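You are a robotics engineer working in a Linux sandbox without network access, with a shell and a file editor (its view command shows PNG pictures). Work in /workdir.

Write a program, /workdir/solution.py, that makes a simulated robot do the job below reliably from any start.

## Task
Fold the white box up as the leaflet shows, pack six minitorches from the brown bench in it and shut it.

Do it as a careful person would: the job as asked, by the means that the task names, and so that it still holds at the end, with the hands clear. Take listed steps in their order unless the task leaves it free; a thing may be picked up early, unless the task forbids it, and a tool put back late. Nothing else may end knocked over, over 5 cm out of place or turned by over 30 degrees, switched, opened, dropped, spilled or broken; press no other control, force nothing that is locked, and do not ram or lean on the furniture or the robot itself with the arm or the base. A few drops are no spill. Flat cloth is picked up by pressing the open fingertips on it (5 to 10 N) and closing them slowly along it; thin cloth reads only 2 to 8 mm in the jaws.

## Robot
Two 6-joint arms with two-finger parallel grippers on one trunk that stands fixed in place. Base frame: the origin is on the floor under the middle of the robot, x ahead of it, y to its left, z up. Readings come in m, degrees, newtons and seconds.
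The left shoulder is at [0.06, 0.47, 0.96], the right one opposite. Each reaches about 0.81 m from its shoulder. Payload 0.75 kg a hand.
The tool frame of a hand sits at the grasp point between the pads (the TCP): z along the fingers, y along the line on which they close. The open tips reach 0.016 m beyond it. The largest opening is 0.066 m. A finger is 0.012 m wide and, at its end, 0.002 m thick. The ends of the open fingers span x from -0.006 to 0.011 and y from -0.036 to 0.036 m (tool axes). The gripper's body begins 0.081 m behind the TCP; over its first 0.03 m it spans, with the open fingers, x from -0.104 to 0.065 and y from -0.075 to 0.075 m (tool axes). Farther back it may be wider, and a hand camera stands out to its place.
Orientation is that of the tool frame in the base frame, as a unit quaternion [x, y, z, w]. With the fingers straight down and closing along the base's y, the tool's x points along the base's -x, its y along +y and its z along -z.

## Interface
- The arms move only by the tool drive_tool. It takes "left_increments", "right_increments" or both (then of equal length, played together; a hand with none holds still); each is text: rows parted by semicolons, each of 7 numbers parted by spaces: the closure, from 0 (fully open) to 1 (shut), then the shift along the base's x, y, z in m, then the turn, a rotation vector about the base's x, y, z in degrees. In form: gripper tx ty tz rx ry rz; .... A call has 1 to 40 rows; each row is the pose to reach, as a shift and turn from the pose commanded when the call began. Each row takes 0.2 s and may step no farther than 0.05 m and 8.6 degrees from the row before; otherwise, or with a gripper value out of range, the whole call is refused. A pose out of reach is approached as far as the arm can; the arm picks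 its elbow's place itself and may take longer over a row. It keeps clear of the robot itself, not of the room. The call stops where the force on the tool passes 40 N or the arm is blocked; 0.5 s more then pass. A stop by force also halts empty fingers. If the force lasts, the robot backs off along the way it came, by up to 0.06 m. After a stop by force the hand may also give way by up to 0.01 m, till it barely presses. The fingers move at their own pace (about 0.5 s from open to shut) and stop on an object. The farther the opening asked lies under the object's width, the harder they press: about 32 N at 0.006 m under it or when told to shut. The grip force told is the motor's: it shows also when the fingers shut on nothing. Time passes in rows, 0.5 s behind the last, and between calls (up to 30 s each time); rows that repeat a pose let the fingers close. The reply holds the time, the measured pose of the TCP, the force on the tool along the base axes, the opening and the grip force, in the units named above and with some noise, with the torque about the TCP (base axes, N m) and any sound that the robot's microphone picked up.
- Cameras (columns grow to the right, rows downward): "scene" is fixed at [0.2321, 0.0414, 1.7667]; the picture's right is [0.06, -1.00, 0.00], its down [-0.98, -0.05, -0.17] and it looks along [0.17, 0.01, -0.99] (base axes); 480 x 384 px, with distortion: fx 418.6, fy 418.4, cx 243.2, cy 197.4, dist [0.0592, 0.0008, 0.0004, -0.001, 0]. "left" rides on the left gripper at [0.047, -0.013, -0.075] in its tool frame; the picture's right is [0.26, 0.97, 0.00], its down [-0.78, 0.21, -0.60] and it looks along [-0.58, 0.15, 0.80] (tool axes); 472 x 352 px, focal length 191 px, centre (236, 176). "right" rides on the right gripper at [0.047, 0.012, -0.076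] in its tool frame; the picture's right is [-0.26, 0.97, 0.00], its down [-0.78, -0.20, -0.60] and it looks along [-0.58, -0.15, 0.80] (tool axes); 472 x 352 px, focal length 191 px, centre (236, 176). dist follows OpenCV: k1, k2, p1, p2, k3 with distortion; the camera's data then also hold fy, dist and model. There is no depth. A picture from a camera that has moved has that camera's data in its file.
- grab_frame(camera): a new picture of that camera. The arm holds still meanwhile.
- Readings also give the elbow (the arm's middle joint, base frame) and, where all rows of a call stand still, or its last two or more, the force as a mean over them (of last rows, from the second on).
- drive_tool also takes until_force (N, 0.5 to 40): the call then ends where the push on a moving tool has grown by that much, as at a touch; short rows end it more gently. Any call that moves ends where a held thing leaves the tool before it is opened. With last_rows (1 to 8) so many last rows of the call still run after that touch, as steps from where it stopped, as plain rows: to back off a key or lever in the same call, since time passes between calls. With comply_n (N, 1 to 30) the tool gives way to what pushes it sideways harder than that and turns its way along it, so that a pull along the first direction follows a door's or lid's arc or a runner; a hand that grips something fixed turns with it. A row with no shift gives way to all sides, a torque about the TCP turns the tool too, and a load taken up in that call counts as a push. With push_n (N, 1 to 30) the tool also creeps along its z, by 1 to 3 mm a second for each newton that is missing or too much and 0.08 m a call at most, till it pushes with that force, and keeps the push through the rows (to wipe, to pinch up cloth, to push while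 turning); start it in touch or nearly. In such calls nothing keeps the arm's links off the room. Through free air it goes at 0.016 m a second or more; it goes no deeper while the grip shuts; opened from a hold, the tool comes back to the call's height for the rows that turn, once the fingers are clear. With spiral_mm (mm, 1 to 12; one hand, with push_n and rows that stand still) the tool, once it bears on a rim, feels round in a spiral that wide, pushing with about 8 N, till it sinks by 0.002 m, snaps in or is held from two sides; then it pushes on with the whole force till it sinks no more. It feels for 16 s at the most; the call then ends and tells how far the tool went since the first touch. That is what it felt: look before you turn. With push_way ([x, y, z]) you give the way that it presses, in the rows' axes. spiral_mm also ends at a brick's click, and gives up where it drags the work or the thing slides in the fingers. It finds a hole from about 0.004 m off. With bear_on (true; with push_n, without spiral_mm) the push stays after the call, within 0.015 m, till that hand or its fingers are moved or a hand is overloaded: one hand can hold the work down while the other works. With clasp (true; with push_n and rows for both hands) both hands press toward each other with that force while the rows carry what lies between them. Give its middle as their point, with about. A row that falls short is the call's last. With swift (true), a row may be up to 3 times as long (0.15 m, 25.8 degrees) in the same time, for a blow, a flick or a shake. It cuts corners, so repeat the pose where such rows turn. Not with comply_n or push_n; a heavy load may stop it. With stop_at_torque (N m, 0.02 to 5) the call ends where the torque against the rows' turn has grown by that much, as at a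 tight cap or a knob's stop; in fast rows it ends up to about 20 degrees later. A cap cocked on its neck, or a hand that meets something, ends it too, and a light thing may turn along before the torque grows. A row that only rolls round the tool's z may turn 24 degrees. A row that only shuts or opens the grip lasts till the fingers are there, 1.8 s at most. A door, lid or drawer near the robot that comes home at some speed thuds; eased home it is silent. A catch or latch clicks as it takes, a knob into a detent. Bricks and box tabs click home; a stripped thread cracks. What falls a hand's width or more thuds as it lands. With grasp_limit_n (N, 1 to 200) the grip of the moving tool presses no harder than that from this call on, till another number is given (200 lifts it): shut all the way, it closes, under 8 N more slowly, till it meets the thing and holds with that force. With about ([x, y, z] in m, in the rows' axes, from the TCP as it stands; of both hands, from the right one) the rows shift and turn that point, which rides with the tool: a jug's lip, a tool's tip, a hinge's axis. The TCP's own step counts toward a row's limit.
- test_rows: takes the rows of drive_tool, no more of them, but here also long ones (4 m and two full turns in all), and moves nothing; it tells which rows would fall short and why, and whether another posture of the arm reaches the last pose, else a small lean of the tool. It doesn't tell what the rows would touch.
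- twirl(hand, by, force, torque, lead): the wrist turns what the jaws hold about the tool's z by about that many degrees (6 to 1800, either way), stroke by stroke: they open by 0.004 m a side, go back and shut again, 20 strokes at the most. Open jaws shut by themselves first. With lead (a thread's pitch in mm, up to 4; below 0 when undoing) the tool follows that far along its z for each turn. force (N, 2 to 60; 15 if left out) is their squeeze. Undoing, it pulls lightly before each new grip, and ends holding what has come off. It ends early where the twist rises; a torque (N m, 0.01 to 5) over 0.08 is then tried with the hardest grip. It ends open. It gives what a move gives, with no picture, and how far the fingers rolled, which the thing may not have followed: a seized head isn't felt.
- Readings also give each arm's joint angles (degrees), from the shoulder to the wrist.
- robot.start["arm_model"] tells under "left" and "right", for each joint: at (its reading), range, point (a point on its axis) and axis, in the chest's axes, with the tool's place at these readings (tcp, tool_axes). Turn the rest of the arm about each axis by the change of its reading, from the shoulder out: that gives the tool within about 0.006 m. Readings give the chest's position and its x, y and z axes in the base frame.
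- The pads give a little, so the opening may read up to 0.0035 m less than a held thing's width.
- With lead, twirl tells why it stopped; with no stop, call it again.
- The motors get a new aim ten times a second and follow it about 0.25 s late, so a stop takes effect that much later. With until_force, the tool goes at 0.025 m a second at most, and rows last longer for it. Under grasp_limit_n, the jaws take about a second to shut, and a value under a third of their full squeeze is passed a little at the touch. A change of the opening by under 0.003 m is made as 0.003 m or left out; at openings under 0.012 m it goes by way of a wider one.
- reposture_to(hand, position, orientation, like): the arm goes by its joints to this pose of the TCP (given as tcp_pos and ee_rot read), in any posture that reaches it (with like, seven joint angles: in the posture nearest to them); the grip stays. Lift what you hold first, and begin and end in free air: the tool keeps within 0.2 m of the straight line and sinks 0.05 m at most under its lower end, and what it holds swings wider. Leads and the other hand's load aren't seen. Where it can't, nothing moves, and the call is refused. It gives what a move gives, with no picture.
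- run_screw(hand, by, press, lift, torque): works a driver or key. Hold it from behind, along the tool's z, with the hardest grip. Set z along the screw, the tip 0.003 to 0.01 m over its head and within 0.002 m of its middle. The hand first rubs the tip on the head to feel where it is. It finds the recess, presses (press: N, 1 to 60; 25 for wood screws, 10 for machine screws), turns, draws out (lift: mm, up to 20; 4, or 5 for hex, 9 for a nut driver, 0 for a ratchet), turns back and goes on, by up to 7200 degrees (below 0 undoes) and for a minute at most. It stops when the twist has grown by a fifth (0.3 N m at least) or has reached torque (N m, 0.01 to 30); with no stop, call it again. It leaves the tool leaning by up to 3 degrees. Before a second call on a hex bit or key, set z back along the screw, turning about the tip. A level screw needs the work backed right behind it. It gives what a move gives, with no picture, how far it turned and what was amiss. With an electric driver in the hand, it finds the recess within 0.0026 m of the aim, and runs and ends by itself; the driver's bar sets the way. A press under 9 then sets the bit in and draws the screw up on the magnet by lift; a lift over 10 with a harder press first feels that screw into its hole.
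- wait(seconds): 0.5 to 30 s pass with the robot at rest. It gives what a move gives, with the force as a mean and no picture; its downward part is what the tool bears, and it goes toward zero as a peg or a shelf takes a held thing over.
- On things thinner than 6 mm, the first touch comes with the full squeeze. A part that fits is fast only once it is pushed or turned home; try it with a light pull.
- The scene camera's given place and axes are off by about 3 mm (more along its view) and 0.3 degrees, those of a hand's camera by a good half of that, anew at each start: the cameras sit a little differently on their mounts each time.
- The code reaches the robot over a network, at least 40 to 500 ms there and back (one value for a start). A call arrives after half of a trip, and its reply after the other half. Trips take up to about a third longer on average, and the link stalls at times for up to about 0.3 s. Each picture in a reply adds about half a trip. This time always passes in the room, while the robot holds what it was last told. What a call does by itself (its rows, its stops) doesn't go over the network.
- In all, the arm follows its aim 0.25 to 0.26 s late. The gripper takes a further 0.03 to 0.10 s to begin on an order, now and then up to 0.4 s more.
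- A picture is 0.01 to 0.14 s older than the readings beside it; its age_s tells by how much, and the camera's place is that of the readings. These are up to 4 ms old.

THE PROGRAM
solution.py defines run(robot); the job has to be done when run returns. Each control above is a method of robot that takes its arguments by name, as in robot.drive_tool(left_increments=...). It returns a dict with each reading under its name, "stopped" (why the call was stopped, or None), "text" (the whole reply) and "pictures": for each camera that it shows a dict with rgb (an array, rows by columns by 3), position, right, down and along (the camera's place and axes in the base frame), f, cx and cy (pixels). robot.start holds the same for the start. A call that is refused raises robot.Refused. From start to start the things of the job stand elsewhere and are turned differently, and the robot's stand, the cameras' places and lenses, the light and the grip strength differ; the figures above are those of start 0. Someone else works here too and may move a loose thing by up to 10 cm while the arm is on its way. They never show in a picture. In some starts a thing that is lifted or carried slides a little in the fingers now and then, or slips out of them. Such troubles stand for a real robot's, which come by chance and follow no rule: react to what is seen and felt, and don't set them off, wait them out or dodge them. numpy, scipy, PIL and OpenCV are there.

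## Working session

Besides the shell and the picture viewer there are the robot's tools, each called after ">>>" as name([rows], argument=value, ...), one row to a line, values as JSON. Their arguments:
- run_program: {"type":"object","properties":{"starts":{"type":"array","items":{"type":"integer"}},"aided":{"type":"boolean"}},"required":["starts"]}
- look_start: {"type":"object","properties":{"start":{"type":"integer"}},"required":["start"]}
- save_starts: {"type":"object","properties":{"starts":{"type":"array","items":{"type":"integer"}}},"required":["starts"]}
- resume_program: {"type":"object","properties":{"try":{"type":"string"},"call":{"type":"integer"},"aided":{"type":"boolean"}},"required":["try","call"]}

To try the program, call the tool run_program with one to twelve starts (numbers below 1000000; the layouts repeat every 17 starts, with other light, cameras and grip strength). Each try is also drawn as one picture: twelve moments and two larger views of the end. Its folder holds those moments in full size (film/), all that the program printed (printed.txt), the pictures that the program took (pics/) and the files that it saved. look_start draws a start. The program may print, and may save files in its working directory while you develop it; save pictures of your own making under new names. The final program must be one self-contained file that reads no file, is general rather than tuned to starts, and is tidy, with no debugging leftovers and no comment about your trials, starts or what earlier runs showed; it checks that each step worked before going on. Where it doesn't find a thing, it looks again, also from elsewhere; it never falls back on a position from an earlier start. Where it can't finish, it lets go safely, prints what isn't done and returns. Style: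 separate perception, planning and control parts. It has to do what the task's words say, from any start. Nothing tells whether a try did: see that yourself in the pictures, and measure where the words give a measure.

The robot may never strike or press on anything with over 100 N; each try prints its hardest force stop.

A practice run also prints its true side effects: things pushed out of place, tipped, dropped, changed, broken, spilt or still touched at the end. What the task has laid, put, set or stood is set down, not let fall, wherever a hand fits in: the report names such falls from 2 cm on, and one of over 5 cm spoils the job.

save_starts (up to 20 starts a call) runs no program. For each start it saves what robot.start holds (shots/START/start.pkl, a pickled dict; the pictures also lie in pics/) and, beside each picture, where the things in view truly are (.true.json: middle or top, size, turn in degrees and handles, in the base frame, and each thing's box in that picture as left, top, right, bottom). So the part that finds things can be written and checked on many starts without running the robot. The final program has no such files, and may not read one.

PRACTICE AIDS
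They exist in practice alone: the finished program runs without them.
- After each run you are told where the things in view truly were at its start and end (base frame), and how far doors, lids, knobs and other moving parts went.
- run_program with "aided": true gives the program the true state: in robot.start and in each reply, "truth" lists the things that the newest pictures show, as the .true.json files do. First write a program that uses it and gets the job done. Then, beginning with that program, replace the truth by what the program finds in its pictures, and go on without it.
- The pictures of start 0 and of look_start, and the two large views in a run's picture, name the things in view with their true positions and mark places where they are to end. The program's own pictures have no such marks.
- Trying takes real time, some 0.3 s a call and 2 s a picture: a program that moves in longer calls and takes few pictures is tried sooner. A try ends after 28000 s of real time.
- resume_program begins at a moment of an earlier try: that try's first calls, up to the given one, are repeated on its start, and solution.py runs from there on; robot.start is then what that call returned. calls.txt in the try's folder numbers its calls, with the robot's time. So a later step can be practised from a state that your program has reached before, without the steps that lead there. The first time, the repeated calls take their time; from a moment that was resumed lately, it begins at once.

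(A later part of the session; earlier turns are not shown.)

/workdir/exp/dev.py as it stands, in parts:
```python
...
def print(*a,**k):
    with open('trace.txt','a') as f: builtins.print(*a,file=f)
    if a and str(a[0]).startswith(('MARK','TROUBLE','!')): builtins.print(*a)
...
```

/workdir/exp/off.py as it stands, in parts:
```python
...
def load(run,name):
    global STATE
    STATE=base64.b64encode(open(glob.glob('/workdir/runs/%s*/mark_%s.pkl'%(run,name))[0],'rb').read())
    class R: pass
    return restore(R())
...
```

```bash
cd /workdir; cat src/d_ctl.py; cat exp/dev.py; cat mk.sh out.sh
```

```text
# ======================================================================================
# Control
# ======================================================================================

STIFFNESS = np.array([75.0, 230.0, 225.0, 60.0, 58.0, 20.0])
LEAST_GAP_CHANGE = 3.2 * MM


def servo_lag(chain, q):
    """By how much each joint's command must lead it: against its weight, and against its friction."""
    lever = chain.levers(q)
    sag = [0, 0.04 + lever[1] @ [0.22, -1.69, -1.18], -0.42, -2.2 * lever[3, 2], 0.05 - 1.8 * lever[4, 2], 0.05]
    rub = [0.22, 0.16 + 0.48 * abs(lever[1].sum()), 0.2 + 0.38 * abs(lever[2].sum()), 0.12, 0.1, 0.28]
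    return np.radians(sag), np.radians(rub)


class Arm:
    """What has been asked of one arm: the joint readings wanted, and the command that should bring them."""

    def __init__(self, side, start):
        self.side = side
        self.chain = Chain(side, start)
        self.q = read_joints(self.chain, start, side)
        self.gap = start[side + "_finger_gap"]
        self.asked_gap = OPEN_GAP
        self.restart()

    def restart(self, command=None):
        """Begin anew from a known command, or from one that is guessed to hold the arm where it is."""
        self.adrift = command is None
        self.command = self.chain.tool(self.q + 0.75 * servo_lag(self.chain, self.q)[0]) if self.adrift else command
        self.goal = self.q.copy()
        self.push, self.point = NO_PUSH, TIP
        self.strain, self.slide, self.trim = np.zeros((3, 6))

    def holding(self):
        """The row that keeps the arm as it is meant to be."""
        return self.goal, self.asked_gap, self.push, self.point

    def lead(self, q, push, point):
        """The pose to command next, so that the joints come to read q while a point of the tool pushes."""
        strain = self.chain.jacobian(q).T @ np.r_[push, cross(self.chain.tool(q)[:3, :3] @ point, push)] / STIFFNESS
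        self.slide = np.clip(self.slide + (q - self.goal + strain - self.strain) / np.radians(0.04), -1, 1)
        self.trim *= np.exp(-np.abs(q - self.goal).sum() / 0.3)
        self.goal, self.push, self.point, self.strain = q, push, point, strain
        sag, rub = servo_lag(self.chain, q)
        return self.chain.tool(q + strain + sag + rub * self.slide + self.trim)

    def correct(self):
        """Lean the command against the error that is left."""
        error = self.goal - self.q
        off = np.abs(error) > np.radians([0.06, 0.06, 0.08, 0.15, 0.15, 0.4])
        back = off & (np.sign(error) != np.sign(self.slide))
        self.trim += np.where(back, 0.6, 0.9) * error * off
        self.slide = np.where(back, 0.7 * np.sign(error), self.slide)

    def spell(self, rows, final):
        """The text of drive_tool for rows of (joint readings, gap, push, its point)."""
        origin, lines = self.command, []
        for q, gap, push, point in rows:
            if abs(gap - self.asked_gap) > LEAST_GAP_CHANGE or gap == final:
                self.asked_gap = gap
            self.command = self.lead(q, push, point)
            row = [1 - np.clip(self.asked_gap / OPEN_GAP, 0, 1), *(self.command[:3, 3] - origin[:3, 3]),
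                   *np.degrees(rotvec(self.command[:3, :3] @ origin[:3, :3].T))]
            lines.append(" ".join("%.6f" % v for v in row))
        return ";".join(lines)


class Rig:
    """The robot with its belief: moves in true poses and takes pictures."""

    def __init__(self, robot):
        self.robot = robot
        self.reply = robot.start
        self.arms = {side: Arm(side, robot.start) for side in HANDS}
        self.belief = Belief({side: arm.chain for side, arm in self.arms.items()})
        self.lost_hold = False

    def _take(self, reply):
        self.reply = reply
        for side, arm in self.arms.items():
            arm.q = read_joints(arm.chain, reply, side)
            arm.gap = reply[side + "_finger_gap"]

    def q(self):
        return {side: arm.q for side, arm in self.arms.items()}

    def gaps(self):
        return {side: arm.gap for side, arm in self.arms.items()}

    def squeeze(self, side):
        return self.reply[side + "_grasp_force"]

    def force(self, side):
        return np.array(self.reply[side + "_wrist_force"])

    def tool(self, side):
        return self.belief.tool(side, self.arms[side].q)

    def aimed(self, side):
        return self.belief.tool(side, self.arms[side].goal)

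    def error(self, side):
        return carry(self.tool(side), TIP) - carry(self.aimed(side), TIP)

    def wait(self, seconds):
        self._take(self.robot.wait(seconds=seconds))

    def picture(self, camera):
        return View(camera, self.robot.grab_frame(camera=camera)["pictures"][camera])

    def look(self, camera, **how):
        return self.belief.observe(self.picture(camera), self.q(), self.gaps(), **how)

    def anchor(self, side, T):
        """Go by the joints to a read pose, which makes the arm's command known."""
        self._take(self.robot.reposture_to(hand=side, position=T[:3, 3].tolist(),
                                           orientation=Rotation.from_matrix(T[:3, :3]).as_quat().tolist()))
        self.arms[side].restart(T)

    def solve(self, side, T):
        q = self.belief.joints(side, T)
        if joint_room(q) < 0:
            raise Trouble("the %s hand cannot reach %s" % (side, np.round(T[:3, 3], 3)))
        return q

    def _swing(self, side, q, end):
        """Joint readings along a straight line in joint space, easing into its end."""
        path = [self.arms[side].chain.tool(q + (end - q) * share) for share in np.linspace(0, 1, 13)]
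        pace = max(max(np.linalg.norm(B[:3, 3] - A[:3, 3]) / 0.036, angle_between(A, B) / 6.8) for A, B in zip(path, path[1:]))
        count = int(np.ceil(12 * pace + 1e-3))
        return [q + (end - q) * share for share in np.r_[np.arange(1, count) / count, 1 - 0.3 / count, 1]]

    @staticmethod
    def _rows_needed(last, station):
        A, B = last.T @ pose(station.point), station.T @ pose(station.point)
        opening = 0 if None in (last.gap, station.gap) else abs(station.gap - last.gap)
        return int(np.ceil(max(np.linalg.norm(B[:3, 3] - A[:3, 3]) / station.step, angle_between(A, B) / 6.5,
                               np.linalg.norm(station.push - last.push) / 7, opening / 0.013, 1e-3)))

    def _line(self, side, last, station, count):
        """Joint readings that lead the station's point of the tool to it in a straight line."""
        A, B = last.T @ pose(station.point), station.T @ pose(station.point)
        return [self.solve(side, blend(A, B, k / count) @ pose(-station.point)) for k in range(1, count + 1)]

    def _present(self, side):
        return Station(self.aimed(side), self.arms[side].asked_gap, self.arms[side].push)

    def track(self, side, stations, counts=None):
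        last, q, rows = self._present(side), self.arms[side].goal, []
        for n, station in enumerate(stations):
            gap = last.gap if station.gap is None else station.gap
            if station.step == SWING:
                path = self._swing(side, q, self.solve(side, station.T))
            else:
                path = self._line(side, last, station, counts[n] if counts else self._rows_needed(last, station))
            for k, q in enumerate(path + path[-1:] * station.dwell, 1):
                left = max(1 - k / len(path), 0)
                rows.append((q, gap + (last.gap - gap) * left, station.push + (last.push - station.push) * left, station.point))
            last = Station(station.T, gap, station.push)
        return rows

    def play(self, tracks, unbroken=False, **options):
        """Run rows for one hand or for both; a call that ends as a held thing leaves is taken up again, unless unbroken."""
        count = max(len(rows) for rows in tracks.values())
        tracks = {side: rows + rows[-1:] * (count - len(rows)) for side, rows in tracks.items()}
        first, self.lost_hold = 0, False
        while first < count:
            last = min(first + 40, count)
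            texts = {side + "_increments": self.arms[side].spell(rows[first:last], rows[-1][1]) for side, rows in tracks.items()}
            self._take(self.robot.drive_tool(**texts, **options))
            stop = self.reply["stopped"] or ""
            if stop or "out of reach" in self.reply["text"]:
                for side, arm in self.arms.items():
                    tracks.setdefault(side, [arm.holding()] * count)
                    arm.restart()
                if "left the tool" not in stop:
                    raise Trouble("a move was cut short (%s)" % (stop or "out of reach"))
                self.lost_hold = True
                if unbroken:
                    return
                last = first + int(re.search(r"row (\d+)", stop).group(1)) - 1
            first = last

    def move(self, left=None, right=None, **options):
        for side, way in zip(HANDS, (left, right)):
            if way and way[0].step == SWING and self.arms[side].adrift:
                self.anchor(side, self.arms[side].command)
        self.play({side: self.track(side, way) for side, way in zip(HANDS, (left, right)) if way}, **options)

    def duet(self, left, right, **options):
        """Both hands pass their stations pair by pair."""
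        ways = dict(zip(HANDS, (left, right)))
        counts = np.max([list(map(self._rows_needed, [self._present(side), *way], way)) for side, way in ways.items()], 0)
        self.play({side: self.track(side, way, list(counts)) for side, way in ways.items()}, **options)

    def go(self, side, *stations, **options):
        self.move(**{side: stations}, **options)

    def settle(self, *sides, within=1.0 * MM, tries=2):
        """In free air, bring the fingertips to where they are aimed."""
        for _ in range(tries):
            off = [side for side in sides if np.linalg.norm(self.error(side)) > within]
            if not off:
                return
            for side in off:
                self.arms[side].correct()
            self.play({side: [(self.arms[side].goal, self.arms[side].asked_gap, NO_PUSH, TIP)] for side in off})

import pickle, time
np.set_printoptions(precision=1,suppress=True,linewidth=200)
NAMES={'left side':'near side','right side':'far side','left back ear':'near back ear','left front ear':'near front ear','right back ear':'far back ear','right front ear':'far front ear','back wall':'back','front wall':'front','wall top':'ridge','inner wall':'inner','lid':'lid','lid flap':'flap','left lid wing':'near wing','right lid wing':'far wing'}
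import builtins
def print(*a,**k):
    with open('trace.txt','a') as f: builtins.print(*a,file=f)
    if a and str(a[0]).startswith(('MARK','TROUBLE','!')): builtins.print(*a)
def short(n): return ''.join(w[0] for w in n.split()).upper() if ' ' in n else n
class Rec:
    def __init__(s,robot):
        s.base=0; s.r=robot; s.start=robot.start; s.log=[('start',{},robot.start)]; s.Refused=robot.Refused; s.truth={}; s.tbox=None; s.fresh=set(); s.t=0; s.eat(robot.start)
    def eat(s,r):
        s.t=r.get('time_s',s.t)
        if 'truth' in r: s.fresh=set()
        for t in r.get('truth',[]):
            if t['name']=='white box': s.tbox=t
            elif t['name'].startswith('white box') and 'now' in t: s.truth[NAMES[t['name'][10:]]]=t['now']; s.fresh.add(NAMES[t['name'][10:]])
    def __getattr__(s,n):
        f=getattr(s.r,n)
        def g(**k):
            r=f(**k); s.log.append((n,k,r)); s.eat(r)
            odd=[l for l in r.get('text','').split('\n') if l and not l.startswith(('left_','right_','chest','time','left j','right j','stops so far','truth'))]
            if odd and n!='grab_frame': print('   #%d SAYS'%s.ncalls(),[o[:110] for o in odd])
            return r
        return g
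    def note(s,*a): s.log.append(('note',{},a))
    def ncalls(s): return s.base+sum(1 for l in s.log if l[0] not in('note','start'))
    def save(s): pickle.dump(s.log,open('log.pkl','wb'))
def tell(job,tag):
    rig=job.rig; r=rig.robot; Bi=inverse(rig.belief.box()); o=[]
    for h in HANDS:
        p=carry(Bi@rig.tool(h),TIP)*1000
        if p[2]<200 and abs(p[1])<400: o.append('%s%s e%s g%.1f/%.0f F%.0f'%(h[0],np.round(p).astype(int),np.round(Bi[:3,:3]@rig.error(h)*1000).astype(int),rig.arms[h].gap*1000,rig.squeeze(h),rig.force(h)[2]))
    b=r.tbox
    print('#%d %.0fs'%(r.ncalls(),r.t),tag,*o,'|','%d %d %d y%d t%d'%(*np.round(np.array(b['centre'])*1000),b['yaw'],b['tilt']) if b else '',' '.join('%s%.0f'%(short(n),a) for n,a in r.truth.items() if abs(a)>2 and n in r.fresh))
def snap(rig,cam,**k):
    v=rig.picture(cam); rig.robot.note('belief',cam,rig.belief.x.copy(),rig.belief.cov.copy(),rig.q(),rig.gaps(),dict(rig.belief.mounts)); return v
def see(job,cam,**k):
    rig=job.rig
    v=snap(rig,cam); s=rig.belief.observe(v,rig.q(),rig.gaps(),**k); b=rig.belief.x[:3]
    print('  see',cam,'%.2f'%s,b[:2]*1000,'%.1f'%np.degrees(b[2]),' '.join('%s%.0f(%.0f)'%(short(n),a,rig.belief.doubt(n)) for n,a in rig.belief.angles().items() if abs(a)>2 and rig.belief.doubt(n)>0.1)); return s
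Job.tell=tell; Job.look=see
def begin(robot):
    job=Job(robot); rig=job.rig; B=rig.belief
    for h in HANDS: B.mounts[h]=find_mount(View(h,robot.start['pictures'][h]))
    B.place_box(0.45,0.15,0)
    for h in HANDS: rig.anchor(h,PARK[h])
    B.search(snap(rig,'scene'),rig.q(),np.arange(-180,180,4)); job.look('scene')
    return job
def run(robot):
    r=Rec(robot)
    try: main(r)
    except Trouble as e: print('TROUBLE',e)
    finally: r.save()
def mark(job,name):
    rig=job.rig; r=rig.robot
    blob=pickle.dumps(({k:v for k,v in job.__dict__.items() if k not in('rig','belief')},rig.__dict__|{'robot':None,'reply':{k:v for k,v in rig.reply.items() if k not in('pictures','truth')},'arms':{h:a.__dict__|{'chain':a.chain.__dict__} for h,a in rig.arms.items()},'belief':{k:v for k,v in rig.belief.__dict__.items() if k!='chains'}},r.ncalls(),r.truth,r.tbox))
    open('mark_%s.pkl'%name,'wb').write(blob); print('MARK',name,r.ncalls())
def restore(robot):
    import base64
    j,d,robot.base,robot.truth,robot.tbox=pickle.loads(base64.b64decode(STATE))
    def make(c,d): o=c.__new__(c); o.__dict__.update(d); return o
    arms={h:make(Arm,a|{'chain':make(Chain,a['chain'])}) for h,a in d['arms'].items()}
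    rig=make(Rig,d|{'robot':robot,'arms':arms,'belief':make(Belief,d['belief']|{'chains':{h:a.chain for h,a in arms.items()}})})
    return make(Job,j|{'rig':rig,'belief':rig.belief})
def resync(job,base):
    """go on from a call that has no mark"""
    rig=job.rig; r=rig.robot; r.base=base; rig._take(r.start)
    for a in rig.arms.values(): a.restart(); a.asked_gap=a.gap if a.gap>0.012 else 0
    r.eat(r.start); b=r.tbox; job.belief.place_box(b['centre'][0],b['centre'][1],np.radians(b['yaw']),0.002)
#!/bin/sh
# mk.sh exp [run-number mark]
cd /workdir; cat src/[a-f]_*.py exp/dev.py exp/$1.py > solution.py
if [ -n "$2" ]; then f=$(ls runs/$2*/mark_$3.pkl); echo "STATE='$(base64 -w0 $f)'" >> solution.py; grep "MARK $3 " $(dirname $f)/printed.txt; echo $f; else echo "STATE=None" >> solution.py; fi
python3 -m py_compile solution.py
#!/bin/sh
# out.sh [run prefix]: traces of the newest run (or of that one)
n=${1:-$(ls -d /workdir/runs/*/ | tail -1 | xargs basename | cut -c1-3)}
for d in /workdir/runs/$n*/; do echo "== $(basename $d)"; cat $d/trace.txt; done
```

```bash
cd /workdir; cat src/e_job.py
```

```text
# ======================================================================================
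# The job
# ======================================================================================

PARK = {side: pose([0.26, 0.52 * sign, 1.05], axes(DOWN, [0, 1, 0])) for side, sign in zip(HANDS, (1, -1))}
WORK_X = 0.385
SET = 67.0
EARS = {"front": (126, 114, 140, 78), "back": (130, 123, 165, 89)}
LEVERS = {"near side": (48.1, (-30, 0, 30, 55)), "far side": (48.1, (0, 30, 55)), "ridge": (54.3, (-20, 0)),
          "flap": (38.0, (0,)), "near wing": (39.7, (205, 230)), "far wing": (39.7, (205, 230))}


class Job:
    def __init__(self, robot):
        self.rig = Rig(robot)
        self.belief = self.rig.belief

    def box(self):
        return self.belief.box()

    def obstacles(self, side, but=()):
        other = HANDS[1 - HANDS.index(side)]
        arm = self.rig.arms[other]
        return np.concatenate([rim_points(self.belief.frames(), but),
                               body_points(arm_bodies(arm.chain, arm.q, self.rig.tool(other), arm.gap)[:7])])

    def plan_lever(self, name):
        width, places = LEVERS[name]
        levers = [Lever(name, width, *option) for option in itertools.product(places, (0, -12, 12, -24, 24), (1, -1))]
        return choose(self.belief, "left", levers, lambda lever: lever.extremes(self.box()), self.obstacles("left"),
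                      lambda lever: abs(lever.tilt) / 30)

    def stroke(self, lever, rest):
        """Pinch a panel's edge and lean with it; gives False, with the pinch kept, where the edge slides up by itself."""
        rig, flat, span = self.rig, rest < 8, lever.span(rest)
        rig.go("left", lever.at_edge(self.box(), rest, 5, 14), lever.at_edge(self.box(), rest, 5, 4, step=5))
        rig.settle("left")
        if flat:
            rig.go("left", lever.at_edge(self.box(), rest, 5, 0, 3, step=3), lever.at_edge(self.box(), rest, -3.5, 0, 3, step=3))
            self.belief.shift_box(-3.5 * MM * (self.box() @ lever.local)[:3, 0])
        box, lean = self.box(), lever.level() if flat else 1
        rig.go("left", lever.at(box, lean, span + 5 * (not flat), 20, step=3), lever.at(box, lean, span - 2, 20, gap=span - 11, dwell=3),
               grasp_limit_n=9)
        self.tell("pinched")
        if rest > 22 and rig.squeeze("left") < 5:
            return False
        press = 20 + np.clip(0.8 * (22 - rig.force("left")[2]), -3, 10)
        gap = rig.arms["left"].gap / MM
        leans = np.r_[lean, lean + 1.5, np.linspace(lean + 4, lever.STROKE, 9)]
        way = [lever.at(box, degrees, gap - 0.3 * k, press, inset=lever.INSET - (span - 2 - gap).clip(0, 5), gap=max(span - 14.3 - 3.3 * k, 5))
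               for k, degrees in enumerate(leans)]
        way[-1].dwell = 20
        rig.go("left", *way, unbroken=True)
        self.tell("stroke")
        gap = max(rig.arms["left"].gap / MM + 4, 30)
        rig.go("left", lever.at(box, 24, gap, 8), lever.at(box, 24, gap, height=5), lever.at(box, 20, 66, height=8),
               lever.at(box, 0, 66, height=45))
        self.belief.loosen_box(4 * MM)
        return True

    def crease(self, name):
        """Fold a flat panel up and past upright, so that it stays up; ends holding it."""
        rig, belief = self.rig, self.belief
        for tried in range(9):
            lever = self.plan_lever(name)
            rig.go("left", raised(lever.at_edge(self.box(), 0, 5, 75).T, 0, 66, SWING))
            if tried:
                belief.expect(name, 20, 25)
            self.look("left", guesses=[{name: a} for a in ((0, 20, 40, 60) if tried else (0,))])
            rest = max(belief.angle(name), 0)
            if self.stroke(lever, rest):
                continue
            box = self.box()
            rig.go("left", lever.at(box, 0, lever.span(rest) - 13, 12), lever.at(box, 0, 8, 9, inset=2),
                   lever.at(box, 0, 3, 5, inset=1.5, gap=0, dwell=3), grasp_limit_n=20)
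            self.tell("closed")
            if 1.2 * MM < rig.arms["left"].gap < 7 * MM:
                rig.go("left", lever.at(box, 34, 3, 4, 0.5, 2, gap=0, dwell=20))
                self.tell("overbent")
                belief.expect(name, SET, 4)
                return lever
            self.let_go(lever)
        raise Trouble("the %s does not come up" % name)

    def let_go(self, lever):
        box = self.box()
        self.rig.go("left", lever.at(box, 0, 3, 0, 0.5, 1.5, gap=0), lever.at(box, 0, 12, 0, 3, 2), lever.at(box, 0, 34, 0, 6, 2),
                    lever.at(box, 0, 40, 0, 25, 4), lever.at(box, 0, 40, 0, 80, 4))
        self.belief.loosen_box(3 * MM)
        self.tell("let go")

    def carry_box(self, lever, x, y, yaw=0.0):
        """With a wall in the jaws, set the box down elsewhere."""
        start, goal = self.box(), pose([x, y, BENCH], turn(UP, yaw))
        self.rig.go("left", lever.at(start, 0, 3, 0, 0.5, 1.5, gap=0), lever.at(start, 0, 3, 0, 3, 1.5, gap=0),
                    lever.at(goal, 0, 3, 0, 3, 1.5, gap=0, step=15), lever.at(goal, 0, 3, 0, 0.5, 1.5, gap=0, dwell=1))
        self.belief.place_box(x, y, np.radians(yaw), 5 * MM)

    def fold_sides(self, y):
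        for name in ("near side", "far side"):
            lever = self.crease(name)
            self.carry_box(lever, WORK_X, y)
            self.let_go(lever)

    def hold_down(self, spot, R, force):
        """Stations that press shut fingers on the card."""
        drop = -((np.vstack([finger_corners(0, sign) for sign in (1, -1)]) - TIP) @ R.T)[:, 2].min() / MM
        return [station(self.box(), (*spot, TOP + drop + height), R, gap=0, push=DOWN * press, step=step)
                for height, press, step in ((60, 0, SWING), (12, 0, 30), (0, 0, 5), (0, force, 5))]

    def ear_way(self, name, flip):
        """Stations that take an ear by its top, turn it in past square and leave it."""
        box, (sx, sy) = self.box(), np.sign(PANELS[name].outline[0])
        height, along, most, rest = EARS[name.split()[1]]

        def at(degrees, **how):
            frame = unfold({PANELS[name].parent: 90, name: degrees}, box)[name]
            return pinching(frame, (sx * height, sy * along), (-sx, 0), flip, **how)

        out, up = sx * box[:3, 0], UP
        return ([shifted(at(0), 12 * out + 60 * up, 56, SWING), shifted(at(0), 12 * out), at(0, gap=14), at(0, gap=0, dwell=2)],
                [at(degrees) for degrees in range(20, most, 20)] + [at(most, dwell=12)],
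                [*[at(degrees) for degrees in range(most - 20, rest + 10, -20)], at(rest + 4), shifted(at(rest + 2), 2 * out, 26),
                 shifted(at(rest + 2), 6 * out + 60 * up)])

    def fold_ears(self):
        rig = self.rig
        for side, across in (("far", -60), ("near", 65)):
            ears = {side + end: max((self.ear_way(side + end, flip) for flip in (1, -1)),
                                    key=lambda way: room_along(self.belief.chains["left"], way[0] + way[1]))
                    for end in (" back ear", " front ear")}
            swept = body_points([body for _, bend, _ in ears.values() for s in bend for body in hand_bodies(s.T, 0)])
            holds = [self.hold_down((across, -172), hand_axes(0, *option), 12)
                     for option in itertools.product((-12, 0, 12), (28, 35), (1, -1))]
            rig.go("right", *choose(self.belief, "right", holds, lambda way: way[2:3], swept))
            self.tell("held")
            for name, (take, bend, leave) in ears.items():
                rig.go("left", *take, grasp_limit_n=20)
                self.tell("took " + name)
                rig.go("left", *bend)
                self.tell("bent")
                rig.go("left", *leave)
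                self.tell("free")
                self.belief.expect(name, EARS[name.split()[1]][-1], 4)
            rig.move(left=[raised(rig.aimed("left"), 60)], right=[raised(rig.aimed("right"), 0), raised(rig.aimed("right"), 60)])

    def follow_grip(self, side, box, held):
        """The box is where the hand has taken it; it was at box when the hand was at held."""
        T = self.rig.tool(side) @ inverse(held) @ box
        yaw = np.arctan2(T[1, 0] - T[0, 1], T[0, 0] + T[1, 1])
        spot = carry(self.rig.tool(side), TIP) - _about_z(yaw) @ carry(inverse(box) @ held, TIP)
        self.belief.place_box(spot[0], spot[1], yaw, 3 * MM)

    def sweep(self, roller, box):
        return ([roller.over(box, front, 18, lean, 0, 2) for front, lean in ((50, 54), (64, 50), (78, 45), (91, 40))]
                + [roller.over(box, 91, curl, lean, 52, 3) for curl, lean in ((30, 34), (45, 28), (60, 23), (75, 18), (90, 14))])

    def raise_front(self, x, y):
        rig, start, goal = self.rig, self.box(), pose([x, y, BENCH])

        def grip(box, flip, **how):
            return wall_grip(box, "far side", 35, flip, **how)

        flip = choose(self.belief, "left", (1, -1), lambda flip: [grip(start, flip), grip(goal, flip)], self.obstacles("left"),
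                      lambda flip: 0.5 * grip(goal, flip).T[1, 0])
        rollers = [Roller(*option) for option in itertools.product((-10, 5, 20), (-8, -16, -24), (1, -1))]
        walls = rim_points(unfold({"near side": 90, "far side": 90, "front": 90, "ridge": 90, "inner": 90}, goal))
        roller = choose(self.belief, "right", rollers,
                        lambda roller: [roller.under(start, 0, 0, 22), roller.fork(goal, 6, 44, -92, 4), roller.fork(goal, 6, 9, lean=4)],
                        np.vstack([walls, body_points(hand_bodies(grip(goal, flip).T, 0))]), lambda roller: abs(roller.tilt) / 60)
        print(roller.__dict__)
        out = 12 * start[:3, 0]
        rig.move(left=[shifted(grip(start, flip), out + 70 * UP, 56, SWING), shifted(grip(start, flip), out), grip(start, flip, gap=14),
                       grip(start, flip, gap=0, dwell=2)],
                 right=[roller.under(start, 0, 0, 22, (0, -25, 50), step=SWING)], grasp_limit_n=30)
        self.tell("gripped")
        rig.move(left=[grip(tipped(start, 22), flip, step=12)], right=[roller.under(start, 0, 0, 22, (0, -25, -5))])
        self.tell("lifted")
        rig.go("right", roller.under(start, 0, 0, 22, (0, 0, -5), step=8), roller.under(start, 7, 6, 22, force=1, step=8))
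        self.tell("under")
        steps = ((start, 16, 10, 15), (start, 26, 13, 8), (start, 36, 15, 1), (goal, 36, 15, 1))
        rig.duet([grip(tipped(box, tip), flip, step=12, push=-1.5 * box[:3, 1]) for box, _, _, tip in steps],
                 [roller.under(box, front, curl, tip, force=2, step=12) for box, front, curl, tip in steps])
        self.tell("dragged")
        rig.go("left", grip(goal, flip, push=[0, -2, 0]), grip(goal, flip, push=[0, -2, -14]))
        self.follow_grip("left", goal, grip(goal, flip).T)
        self.tell("raised")
        self.roller = roller.__dict__
        mark(self, "raised")

    def roll_front(self):
        """Roll the inner wall over the ears and down inside; a rocking finger lets the ears spring home."""
        rig, roller, box = self.rig, Roller(**self.roller), self.box()
        rig.go("right", *self.sweep(roller, box))
        self.tell("swept")
        for _ in range(4):
            rig.go("right", *[roller.over(box, 91, curl, 12, 50, force, dwell=1) for curl, force in ((100, 4), (85, 2)) * 8])
            self.tell("dithered")
            rig.go("right", roller.fork(box, 36, 46, -94, 8, 3), roller.fork(box, 24, 43, -93, 6, 4, dwell=3))
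            self.tell("astride")
            if rig.error("right")[2] < 9 * MM:
                break
        else:
            raise Trouble("the inner wall is jammed on an ear")
        rig.go("right", roller.fork(box, 14, 42, -92, 4, 3), roller.fork(box, 6, 42, -91, 4, 2, dwell=2))
        self.tell("down")
        rig.go("right", *[roller.fork(box, 6, gap, -88.5, 5, dwell=1) for gap in (32, 22, 14)], roller.pinch(box, 6, 6, dwell=3),
               grasp_limit_n=200)
        self.tell("pinched")
        for _ in range(4):
            rig.go("right", roller.pinch(box, 6, 0, 12, dwell=1), roller.pinch(box, 6), roller.pinch(box, 6, gap=15, dwell=1),
                   roller.pinch(box, 22, 3, gap=15))
            heard = rig.reply["text"]
            rig.go("right", roller.pinch(box, 22, 3, dwell=4), roller.pinch(box, 18, 0, 22, dwell=1), roller.pinch(box, 8, -3, 22),
                   grasp_limit_n=14)
            self.tell("slid")
            if "click" in heard + rig.reply["text"]:
                break
        else:
            raise Trouble("the tabs of the inner wall do not click")
        rig.go("right", roller.pinch(box, 6))
        self.belief.shift_box(box[:3, 1] * np.clip(rig.error("right") @ box[:3, 1], -4 * MM, 4 * MM))
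        self.release("right", 30, 70)
        for name in ("front", "ridge", "inner", "near side", "far side", "near front ear", "far front ear"):
            self.belief.expect(name, 89.7, 0.01)
        self.press_ridge()

    def press_ridge(self):
        rig, box = self.rig, self.box()

        def way(option):
            return [station(box, (0, -82.5, height), hand_axes(0, *option), gap=0, push=DOWN * press, step=step, dwell=dwell)
                    for height, press, step, dwell in ((80, 0, SWING, 0), (62, 0, 8, 0), (53, 22, 4, 10), (53, 0, 4, 0), (80, 0, 30, 0))]

        stations = way(choose(self.belief, "right", list(itertools.product((8, 16, 24, 32), (0,), (1, -1))), way, self.obstacles("right"),
                              lambda option: option[0] / 30))
        rig.go("right", *stations[:2])
        rig.settle("right")
        rig.go("right", *stations[2:])
        self.tell("pressed")

    def release(self, side, gap=30, away=80):
        """Ease off, open and draw the hand back along its fingers."""
        here = Station(self.rig.aimed(side))
        self.rig.go(side, here, drawn_back(here, 0, gap), drawn_back(here, away))

    def hold_front(self):
        """Take the rolled wall with the right hand; gives the stations of that grip, by the box's pose."""
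        rig, box = self.rig, self.box()
        option = choose(self.belief, "right", list(itertools.product((-10, -40), (-10, -20, -30), (1, -1))),
                        lambda option: [front_grip(box, *option)], self.obstacles("right"), lambda option: -option[1] / 60 - option[0] / 100)
        grip = front_grip(box, *option)
        rig.go("right", drawn_back(grip, 65, 34, SWING), drawn_back(grip, 0, 34, 12), front_grip(box, *option, gap=0, dwell=2), grasp_limit_n=200)
        self.tell("front held")
        return lambda box, **how: front_grip(box, *option, **how)

    def raise_lid(self, front):
        rig, box = self.rig, self.box()

        def way(option):
            def at(*angles, **how):
                return under_flap(box, *option, *angles, **how)
            return [at(0, along=348, height=130, step=SWING), at(0, along=348, height=12), at(0, height=12, step=10),
                    *[at(back) for back in (12, 25, 40, 55, 70, 85)], at(91, 12), at(91, 25, dwell=12), at(85, 12), at(70, 8), at(52, 8)]

        stations = way(choose(self.belief, "left", list(itertools.product((0,), (0, -12, 12), (1, -1))), way, self.obstacles("left"),
                              lambda option: abs(option[1]) / 30))
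        rig.move(left=stations[:1], right=[front(tipped(box, 14, "front"), push=2 * DOWN, step=10)])
        self.tell("tipped")
        rig.go("left", *stations[1:3])
        self.tell("under")
        rig.move(left=stations[3:4], right=[front(box, push=2 * DOWN, step=10), front(box, push=8 * DOWN)])
        self.tell("level")
        rig.go("left", *stations[4:-3])
        self.tell("up")
        rig.go("left", *stations[-3:], drawn_back(stations[-1], 70))
        self.tell("left")
        self.belief.expect("back", 53, 8)
        self.belief.expect("lid", 12, 8)
        for name in ("near back ear", "far back ear"):
            self.belief.expect(name, 80, 4)

    def bend(self, name, grip, options, cost):
        """Take a wing or the flap by its edge and overbend it; grip(option, degrees) gives the stations."""
        rig = self.rig

        def way(option):
            return [drawn_back(grip(option, 0), 55, 60, SWING), grip(option, 0, step=15), grip(option, 0, gap=14), grip(option, 0, gap=0, dwell=2),
                    *[grip(option, degrees) for degrees in range(20, 130, 20)], grip(option, 130, dwell=15),
                    *[grip(option, degrees) for degrees in (110, 90, 70)]]

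        stations = way(choose(self.belief, "left", options, way, self.obstacles("left"), cost))
        rig.go("left", *stations[:4], grasp_limit_n=200)
        self.tell("took " + name)
        rig.go("left", *stations[4:-3])
        self.tell("bent")
        rig.go("left", *stations[-3:])
        self.release("left", 24, 60)
        self.tell("free")
        self.belief.expect(name, 69, 5)

    def fold_lid_flaps(self):
        for name in ("far wing", "near wing"):
            self.look("scene")
            box, rest = self.box(), self.belief.angles()
            self.bend(name, lambda option, degrees, **how: wing_grip(box, name, {**rest, name: degrees}, *option, **how),
                      list(itertools.product((10, 16, 22), (1, -1))), lambda option: abs(option[0] - 16) / 20)
        self.look("scene")
        box, rest = self.box(), self.belief.angles()

        def grip(option, degrees, **how):
            back = np.interp(degrees, [70, 130], [rest["back"], 35])
            return flap_grip(box, 0, {"back": back, "lid": np.interp(degrees, [70, 130], [rest["lid"], 0]), "flap": degrees}, *option, **how)

        self.bend("flap", grip, list(itertools.product((0, 10, 20), (1, -1))), lambda option: option[0] / 40)
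        self.look("scene")
```

```bash
cd /workdir; ls runs/047_start0 runs/047_start0/film runs/047_start0/pics; cat exp/e22.py; ./out.sh 047 | sed -E 's/ (NS|NFE|front|FS|FFE|ridge|inner)(8[89]|9[012])\b//g' | tail -32; cat exp/off.py; cat exp/dry.py
```

```text
runs/047_start0:
calls.txt
film
film.png
log.pkl
mark_ears.pkl
mark_flaps.pkl
mark_lid.pkl
mark_raised.pkl
mark_rolled.pkl
pics
printed.txt
solution.py
trace.txt

runs/047_start0/film:
00_0s.png
01_31s.png
02_62s.png
03_90s.png
04_117s.png
05_152s.png
06_176s.png
07_223s.png
08_271s.png
09_339s.png
10_385s.png
11_428s.png

runs/047_start0/pics:
100_scene.json
100_scene.png
126_scene.json
126_scene.png
158_left.json
158_left.png
159_scene.json
159_scene.png
166_scene.json
166_scene.png
173_scene.json
173_scene.png
178_scene.json
178_scene.png
def main(robot):
    job=restore(robot); rig=job.rig; B=job.belief
    for a in rig.arms.values(): a.point=TIP
    job.look('scene'); job.fold_ears(); mark(job,'ears')
    job.look('scene'); job.raise_front(0.335,0.125)
    job.roll_front(); mark(job,'rolled')
    front=job.hold_front(); job.release('left'); job.tell('left off')
    job.raise_lid(front); job.look('left'); mark(job,'lid')
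    job.fold_lid_flaps(); mark(job,'flaps')
#102 294s swept l[101  35  16] e[4 2 2] g2.0/32 F20 r[-12 -70  51] e[-7  2  6] g50.7/0 F12 | 338 127 741 y0 t0 NS81 NFE134 ridge72 inner12 FBE92 FFE117
#104 305s dithered l[101  35  16] e[4 2 2] g2.0/32 F20 r[ -8 -72  52] e[-2  0  2] g49.0/0 F-3 | 338 127 741 y0 t0 front81 ridge84 inner11 FBE92
#105 307s astride l[101  35  16] e[4 2 2] g2.0/32 F20 r[ -6 -70  31] e[-1  2  4] g43.4/0 F8 | 338 127 741 y0 t0 front85 ridge83 inner43 FBE92
#106 309s down l[101  35  16] e[4 2 2] g1.7/32 F19 r[ -8 -67  11] e[-3  3  2] g41.2/1 F5 | 338 127 741 y0 t0 front87 inner48 FBE92
#107 312s pinched l[101  35  16] e[4 2 2] g2.0/32 F19 r[ -9 -81   9] e[-3  2  2] g9.0/32 F-6 | 338 127 743 y0 t1 ridge70 inner110 FBE92
   #109 SAYS ['heard: click, click']
#109 318s slid l[101  33  16] e[3 1 2] g1.7/32 F18 r[ -7 -84   7] e[-1 -1 -3] g9.0/12 F23 | 337 125 741 y0 t0 ridge80 inner100 FBE92
#115 333s pressed l[101  34  16] e[3 1 2] g1.7/32 F19 r[ -2 -81  80] e[-2  2  0] g0.0/25 F-5 | 337 125 741 y0 t0 FBE92
MARK rolled 115
#116 339s front held l[101  34  16] e[3 1 2] g1.7/32 F18 r[-39 -83  16] e[1 0 2] g8.4/32 F3 | 337 125 741 y0 t0 FBE92
#117 342s left off l[101  35  95] e[3 1 1] g29.7/0 F-6 r[-39 -83  16] e[1 0 2] g8.4/32 F4 | 338 125 741 y0 t0 FBE92
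#118 346s tipped l[  2 322 152] e[2 0 1] g63.8/0 F-2 r[-40 -87  16] e[0 0 2] g8.4/32 F-3 | 338 122 761 y-1 t13
#119 349s under l[  1 293  34] e[1 0 1] g63.8/0 F-6 r[-40 -87  16] e[0 0 2] g8.4/31 F-4 | 338 121 760 y-1 t13 lid-4
#120 350s level l[ -1 289  69] e[-1  1  0] g63.8/0 F-8 r[-37 -85  16] e[ 3 -2  2] g8.4/32 F14 | 342 122 742 y-2 t1 lid7
#121 357s up r[-37 -86  16] e[ 3 -2  2] g8.4/32 F15 | 342 121 743 y-2 t1 flap2 lid23
#122 360s left r[-37 -85  15] e[ 3 -2  1] g8.4/32 F15 | 342 121 741 y-2 t0
  see left 0.86 [339.4 124.2] -1.4 back40(1) lid7(1) NBE80(4) FBE80(4)
MARK lid 123
  see scene 0.47 [340.9 124. ] -2.1 back38(1) lid8(1) NBE80(4) FBE80(4)
#125 370s took far wing l[124 213 122] e[ 0  0 -1] g1.7/32 F3 r[-36 -85  15] e[ 2 -2  1] g8.4/32 F14 | 342 121 741 y-2 t0 lid8
#127 380s bent l[ 80 199 137] e[0 1 0] g2.0/32 F-2 r[-36 -85  15] e[ 2 -2  1] g8.4/32 F14 | 341 122 742 y-1 t0 flap-9 lid6 FW128
#129 385s free l[110 223 192] e[-2 -1 -1] g23.8/0 F-5 r[-37 -85  15] e[ 2 -2  1] g8.4/32 F14 | 342 122 741 y-2 t0 FW70
  see scene 0.54 [340.5 124.2] -2.2 back38(1) lid8(1) NBE80(4) FBE80(4) FW74(1)
#131 393s took near wing l[-124  212  124] e[0 0 1] g1.7/32 F5 r[-36 -85  15] e[ 2 -2  1] g8.4/32 F14 | 342 122 741 y-2 t0 lid6
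#133 403s bent l[-81 198 138] e[-1  1  0] g2.0/32 F0 r[-36 -85  15] e[ 2 -2  1] g8.4/32 F14 | 342 121 741 y-2 t0 NW128 flap-16 lid8
#135 408s free l[-112  228  190] e[-2 -1  0] g23.8/0 F-6 r[-36 -85  15] e[ 2 -2  1] g8.4/32 F15 | 342 121 741 y-2 t0 NW70 flap-4
  see scene 0.59 [340.4 124.2] -2.2 back38(1) lid8(1) NBE80(4) NW69(5) FBE80(4) FW74(1)
#137 415s took flap l[ -2 249 157] e[-2  1 -1] g2.0/32 F2 r[-36 -85  15] e[ 2 -2  1] g8.4/32 F14 | 342 121 741 y-2 t0 lid7 FW70
#138 423s bent l[ -1 243 126] e[-1 -3 -1] g2.0/32 F4 r[-36 -85  15] e[ 2 -2  1] g8.4/32 F14 | 342 121 741 y-2 t0 flap128 lid8 FW70
#140 427s free r[-36 -85  15] e[ 2 -2  1] g8.4/32 F14 | 342 121 741 y-2 t0 flap70 lid8
  see scene 0.43 [340.4 124.2] -2.2 back38(1) lid8(1) flap69(5) NBE80(4) NW69(5) FBE80(4) FW74(1)
MARK flaps 141
# offline helper: load(run, mark) gives a job with no robot
import pickle,glob,base64,subprocess
src=''.join(open(f).read() for f in sorted(glob.glob('/workdir/src/[a-f]_*.py')))+open('/workdir/exp/dev.py').read()
exec(src)
print=builtins.print
def load(run,name):
    global STATE
    STATE=base64.b64encode(open(glob.glob('/workdir/runs/%s*/mark_%s.pkl'%(run,name))[0],'rb').read())
    class R: pass
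    return restore(R())
def audit(job,side,way,points=None):
    for s in way:
        q=job.belief.chains[side].joints(s.T)
        print(np.round(carry(s.T,TIP)*1000),'q',None if q is None else np.degrees(q).round(),'room %.2f'%joint_room(q),'' if points is None else 'clear %.0f'%(1000*clearance(hand_bodies(s.T,0)[2:],points)))
def put(job,side,s):
    a=job.rig.arms[side]; a.q=a.goal=job.belief.joints(side,s.T)
    if s.gap is not None: a.gap=a.asked_gap=s.gap
# dry run of the current solution.py from its STATE with an ideal robot
import sys,builtins
exec(open('/workdir/solution.py').read())
class Dry:
    Refused=type('Refused',(Exception,),{})
    def __init__(s): s.start={}; s.n=0
def dry_play(self,tracks,**o):
    n=max(len(r) for r in tracks.values()); dry_play.rows+=n+3; self.reply["text"]="click"
    for side,rows in tracks.items():
        a=self.arms[side]; last=a.chain.tool(a.goal)
        for q,g,p,pt in rows:
            T=a.chain.tool(q)
            if np.linalg.norm(T[:3,3]-last[:3,3])>0.047 or angle_between(T,last)>8.3 or np.abs(q-a.goal).max()>0.5: builtins.print('BIG STEP',side,np.degrees(q-a.goal))
            last=T; a.q=a.goal=q; a.asked_gap=g; a.gap=max(g,0.0023); a.push=p
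        builtins.print('  ',side,len(rows),'rows to',np.round(carry(self.tool(side),TIP)*1000),'q',np.degrees(a.q).round())
    worst=9
    for k in range(n):
        qs={h:(tracks[h][min(k,len(tracks[h])-1)][:2] if h in tracks else (self.arms[h].q,self.arms[h].gap)) for h in HANDS}
        b={h:arm_bodies(self.arms[h].chain,q,self.belief.tool(h,q),g) for h,(q,g) in qs.items()}
        worst=min(worst,clearance(b['left'][2:7],body_points(b['right'][:7])),clearance(b['right'][2:7],body_points(b['left'][:7])))
    if worst<0.012: builtins.print('   CLEARANCE %.0f'%(worst*1000))
dry_play.rows=0
Rig.play=dry_play; Rig.error=lambda s,h: np.zeros(3); Rig.anchor=lambda s,side,T: s.arms[side].restart(T); Rig.wait=lambda s,t:None
Job.tell=lambda j,t: builtins.print(t); Job.look=lambda j,*a,**k: 1.0
def snap(*a,**k): pass
def mark(*a): pass
print=builtins.print
class R: pass
main(R()); print('time %.0f s'%(dry_play.rows*0.2))
```

View /workdir/runs/047_start0/film.png

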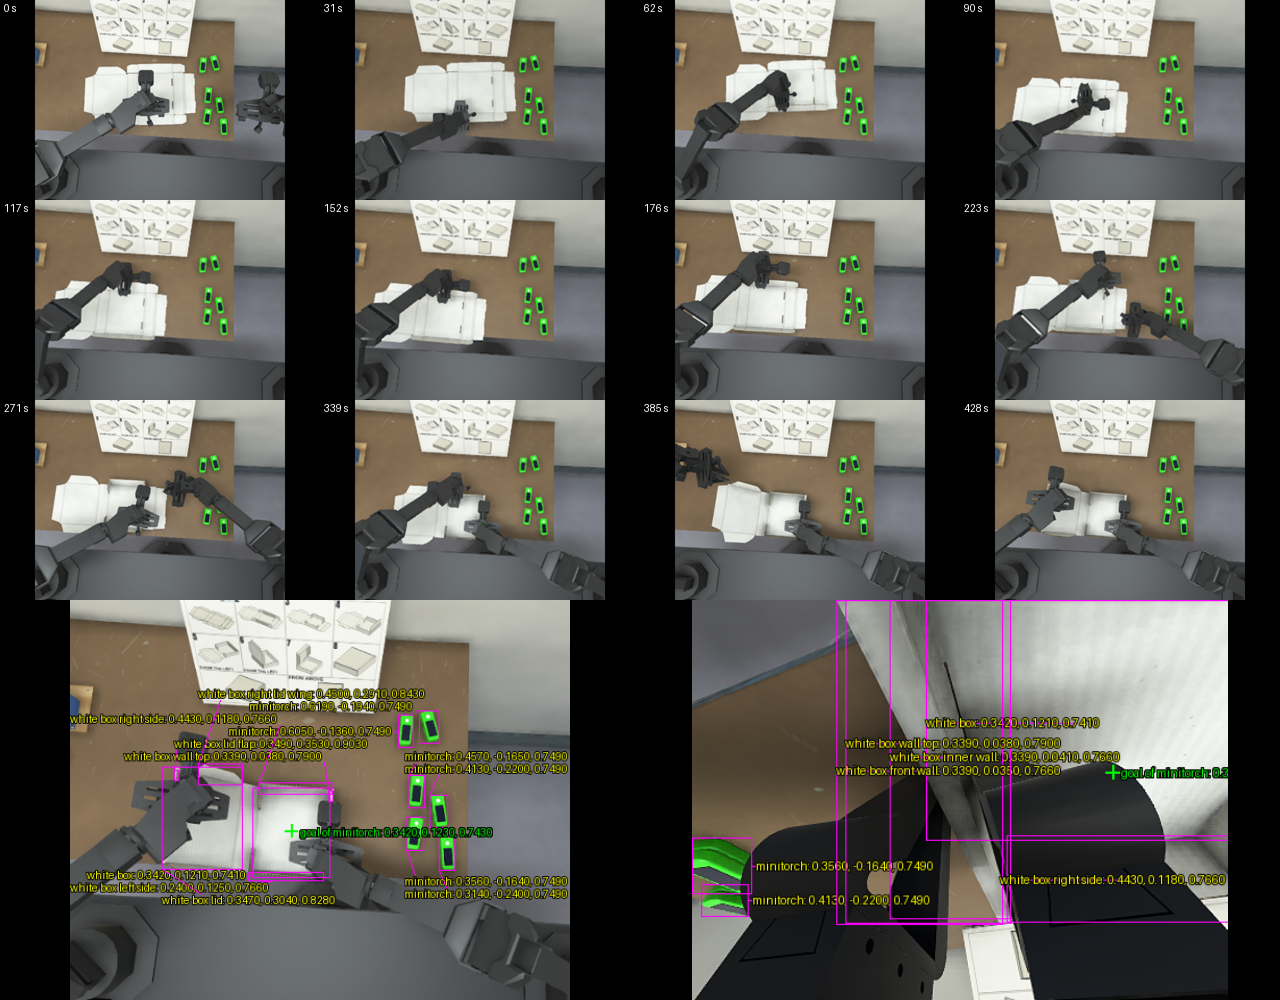

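```bash
cd /workdir; python3 - <<'E'
import pickle
log=pickle.load(open('runs/047_start0/log.pkl','rb'))
seen=set()
for n,k,r in log[::-1]:
    if n=='note': continue
    for t in r.get('truth',[]):
        if t['name'] not in seen:
            seen.add(t['name']); print({a:b for a,b in t.items() if a!='box'})
E
tail -c 1800 runs/047_start0/printed.txt; ls v | head -50
```

```text
{'name': 'white box', 'centre': [0.342, 0.121, 0.741], 'size': [0.203, 0.173, 0.003], 'yaw': -2.0, 'tilt': 0, 'foot_top_z': [0.74, 0.743]}
{'name': 'minitorch', 'centre': [0.413, -0.22, 0.749], 'size': [0.074, 0.03, 0.019], 'yaw': 10.0, 'tilt': 0, 'foot_top_z': [0.74, 0.759]}
{'name': 'white box inside', 'top': [0.342, 0.123, 0.743], 'size': [0.176, 0.136], 'yaw': -2.0}
{'name': 'white box left front ear', 'centre': [0.266, 0.04, 0.766], 'handles': [[0.289, 0.039, 0.757]], 'moves': 'turns', 'axis': [-0.02, 0.0, 1.0], 'pivot': [0.237, 0.041, 0.766], 'now': 89.6, 'shut_open': [90.0, 0.0]}
{'name': 'white box inner wall', 'centre': [0.339, 0.041, 0.766], 'handles': [[0.339, 0.041, 0.75]], 'moves': 'turns', 'axis': [-1.0, 0.03, 0.0], 'pivot': [0.339, 0.041, 0.79], 'now': 91.6, 'shut_open': [90.0, 0.0]}
{'name': 'white box front wall', 'centre': [0.339, 0.035, 0.766], 'moves': 'turns', 'axis': [-1.0, 0.03, 0.0], 'pivot': [0.339, 0.035, 0.741], 'now': 89.7, 'shut_open': [90.0, 0.0]}
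{'name': 'white box wall top', 'centre': [0.339, 0.038, 0.79], 'moves': 'turns', 'axis': [-1.0, 0.03, 0.0], 'pivot': [0.339, 0.035, 0.789], 'now': 89.1, 'shut_open': [90.0, 0.0]}
{'name': 'white box lid flap', 'centre': [0.349, 0.353, 0.903], 'handles': [[0.349, 0.348, 0.914]], 'moves': 'turns', 'axis': [1.0, -0.03, 0.0], 'pivot': [0.349, 0.362, 0.886], 'now': 70.5, 'shut_open': [90.0, 0.0]}
{'name': 'white box left side', 'centre': [0.24, 0.125, 0.766], 'moves': 'turns', 'axis': [0.03, 1.0, 0.0], 'pivot': [0.24, 0.125, 0.741], 'now': 89.1, 'shut_open': [90.0, 0.0]}
{'name': 'white box lid', 'centre': [0.347, 0.304, 0.828], 'moves': 'turns', 'axis': [1.0, -0.03, 0.0], 'pivot': [0.346, 0.246, 0.77], 'now': 7.7, 'shut_open': [90.0, 0.0]}
{'name': 'white box right side', 'centre': [0.443, 0.118, 0.766], 'moves': 'turns', 'axis': [-0.03, -1.0, 0.0], 'pivot': [0.443, 0.118, 0.742], 'now': 89.9, 'shut_open': [90.0, 0.0]}
{'name': 'white box right lid wing', 'centre': [0.45, 0.29, 0.844], 'handles': [[0.455, 0.289, 0.861]], 'moves': 'turns', 'axis': [-0.02, -0.7, -0.71], 'pivot': [0.444, 0.3, 0.83], 'now': 70.2, 'shut_open': [90.0, 0.0]}
{'name': 'white box left lid wing', 'centre': [0.244, 0.296, 0.844], 'handles': [[0.239, 0.295, 0.861]], 'moves': 'turns', 'axis': [0.02, 0.7, 0.71], 'pivot': [0.25, 0.306, 0.829], 'now': 70.2, 'shut_open': [90.0, 0.0]}
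{'name': 'white box left back ear', 'centre': [0.27, 0.206, 0.766], 'handles': [[0.291, 0.205, 0.757]], 'moves': 'turns', 'axis': [0.01, 0.0, -1.0], 'pivot': [0.243, 0.208, 0.766], 'now': 90.9, 'shut_open': [90.0, 0.0]}
{'name': 'white box right front ear', 'centre': [0.412, 0.036, 0.765], 'handles': [[0.389, 0.036, 0.761]], 'moves': 'turns', 'axis': [0.0, 0.0, -1.0], 'pivot': [0.441, 0.035, 0.766], 'now': 89.6, 'shut_open': [90.0, 0.0]}
{'name': 'white box right back ear', 'centre': [0.414, 0.207, 0.765], 'handles': [[0.393, 0.206, 0.761]], 'moves': 'turns', 'axis': [0.0, 0.0, 1.0], 'pivot': [0.441, 0.207, 0.766], 'now': 91.8, 'shut_open': [90.0, 0.0]}
{'name': 'white box back wall', 'centre': [0.337, 0.235, 0.742], 'moves': 'turns', 'axis': [1.0, 0.01, 0.0], 'pivot': [0.337, 0.211, 0.741], 'now': 0.2, 'shut_open': [90.0, 0.0]}
{'name': 'leaflet', 'centre': [0.743, 0.152, 0.873], 'size': [0.42, 0.193, 0.265], 'yaw': -90.0, 'tilt': 0, 'foot_top_z': [0.74, 1.005]}
MARK ears 95
MARK raised 101
MARK rolled 115
MARK lid 123
MARK flaps 141
a.png
b.png
c.png
```

```bash
cd /workdir; python3 - <<'E'
import cv2,json,numpy as np
im=cv2.imread('start0/pics/000_scene.png')
c=im[0:135,120:385]
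cv2.imwrite('v/a.png',cv2.resize(c,None,fx=4.5,fy=4.5,interpolation=cv2.INTER_CUBIC))
E
ls pics | head; ls runs | tail -50 | tr '\n' ' '
```

```text
005_start0 006_start0 006_start1 007_start0 007_start1 008_start0 009_start0 010_start0 011_start0 012_start0 013_start0 014_start0 015_start9 016_start9 017_start9 018_start9 019_start9 020_start0 021_start0 022_start0 023_start0 024_start0 025_start0 025_start4 026_start0 026_start3 026_start5 026_start9 027_start9 028_start0 029_start0 030_start0 031_start0 032_start0 033_start0 034_start0 035_start0 036_start0 037_start0 038_start0 039_start0 040_start0 041_start0 042_start0 043_start0 044_start0 045_start0 046_start0 047_start0 048_start0 
```

View /workdir/v/a.png

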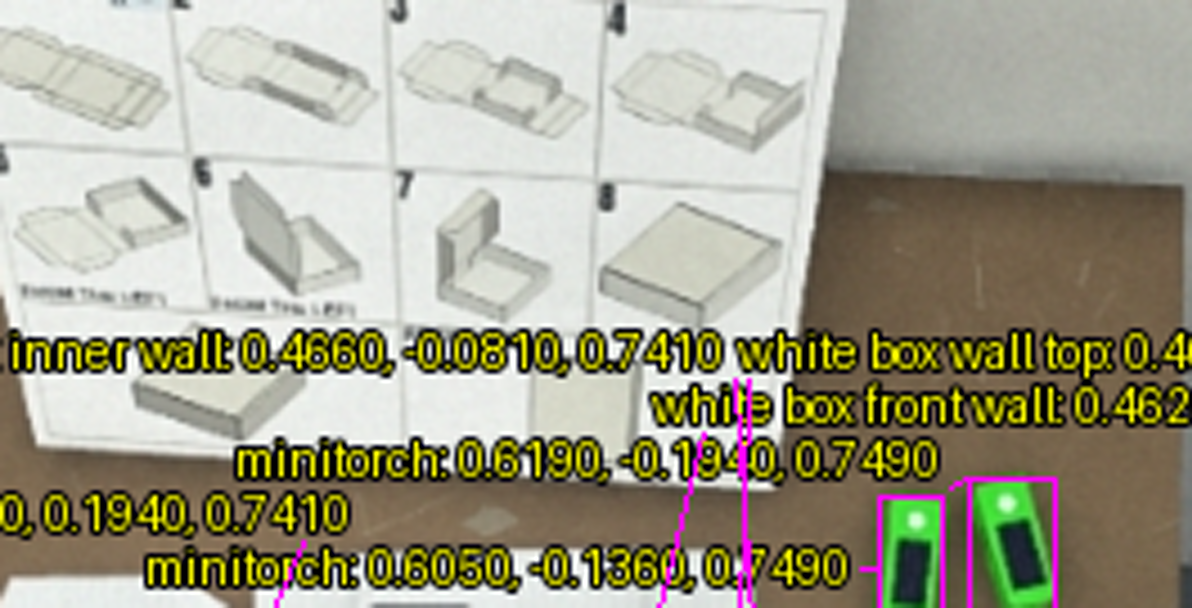

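```bash
cd /workdir; python3 - <<'E'
import cv2,json,numpy as np
rows=[]
for s in (0,3,5,7,9,12):
    im=cv2.imread(f'shots/{s}/pics/000_scene.png')
    rows.append(cv2.resize(im[70:290,250:410],None,fx=2,fy=2,interpolation=cv2.INTER_CUBIC))
top=np.hstack(rows[:4]); 
r=[cv2.resize(cv2.imread(f'shots/{s}/pics/000_right.png'),(426,318)) for s in (3,7,9)]
bot=np.hstack(r); bot=cv2.copyMakeBorder(bot,0,0,0,top.shape[1]-bot.shape[1],0)
cv2.imwrite('v/a.png',np.vstack([top,bot]))
E
```

```text
(no output)
```

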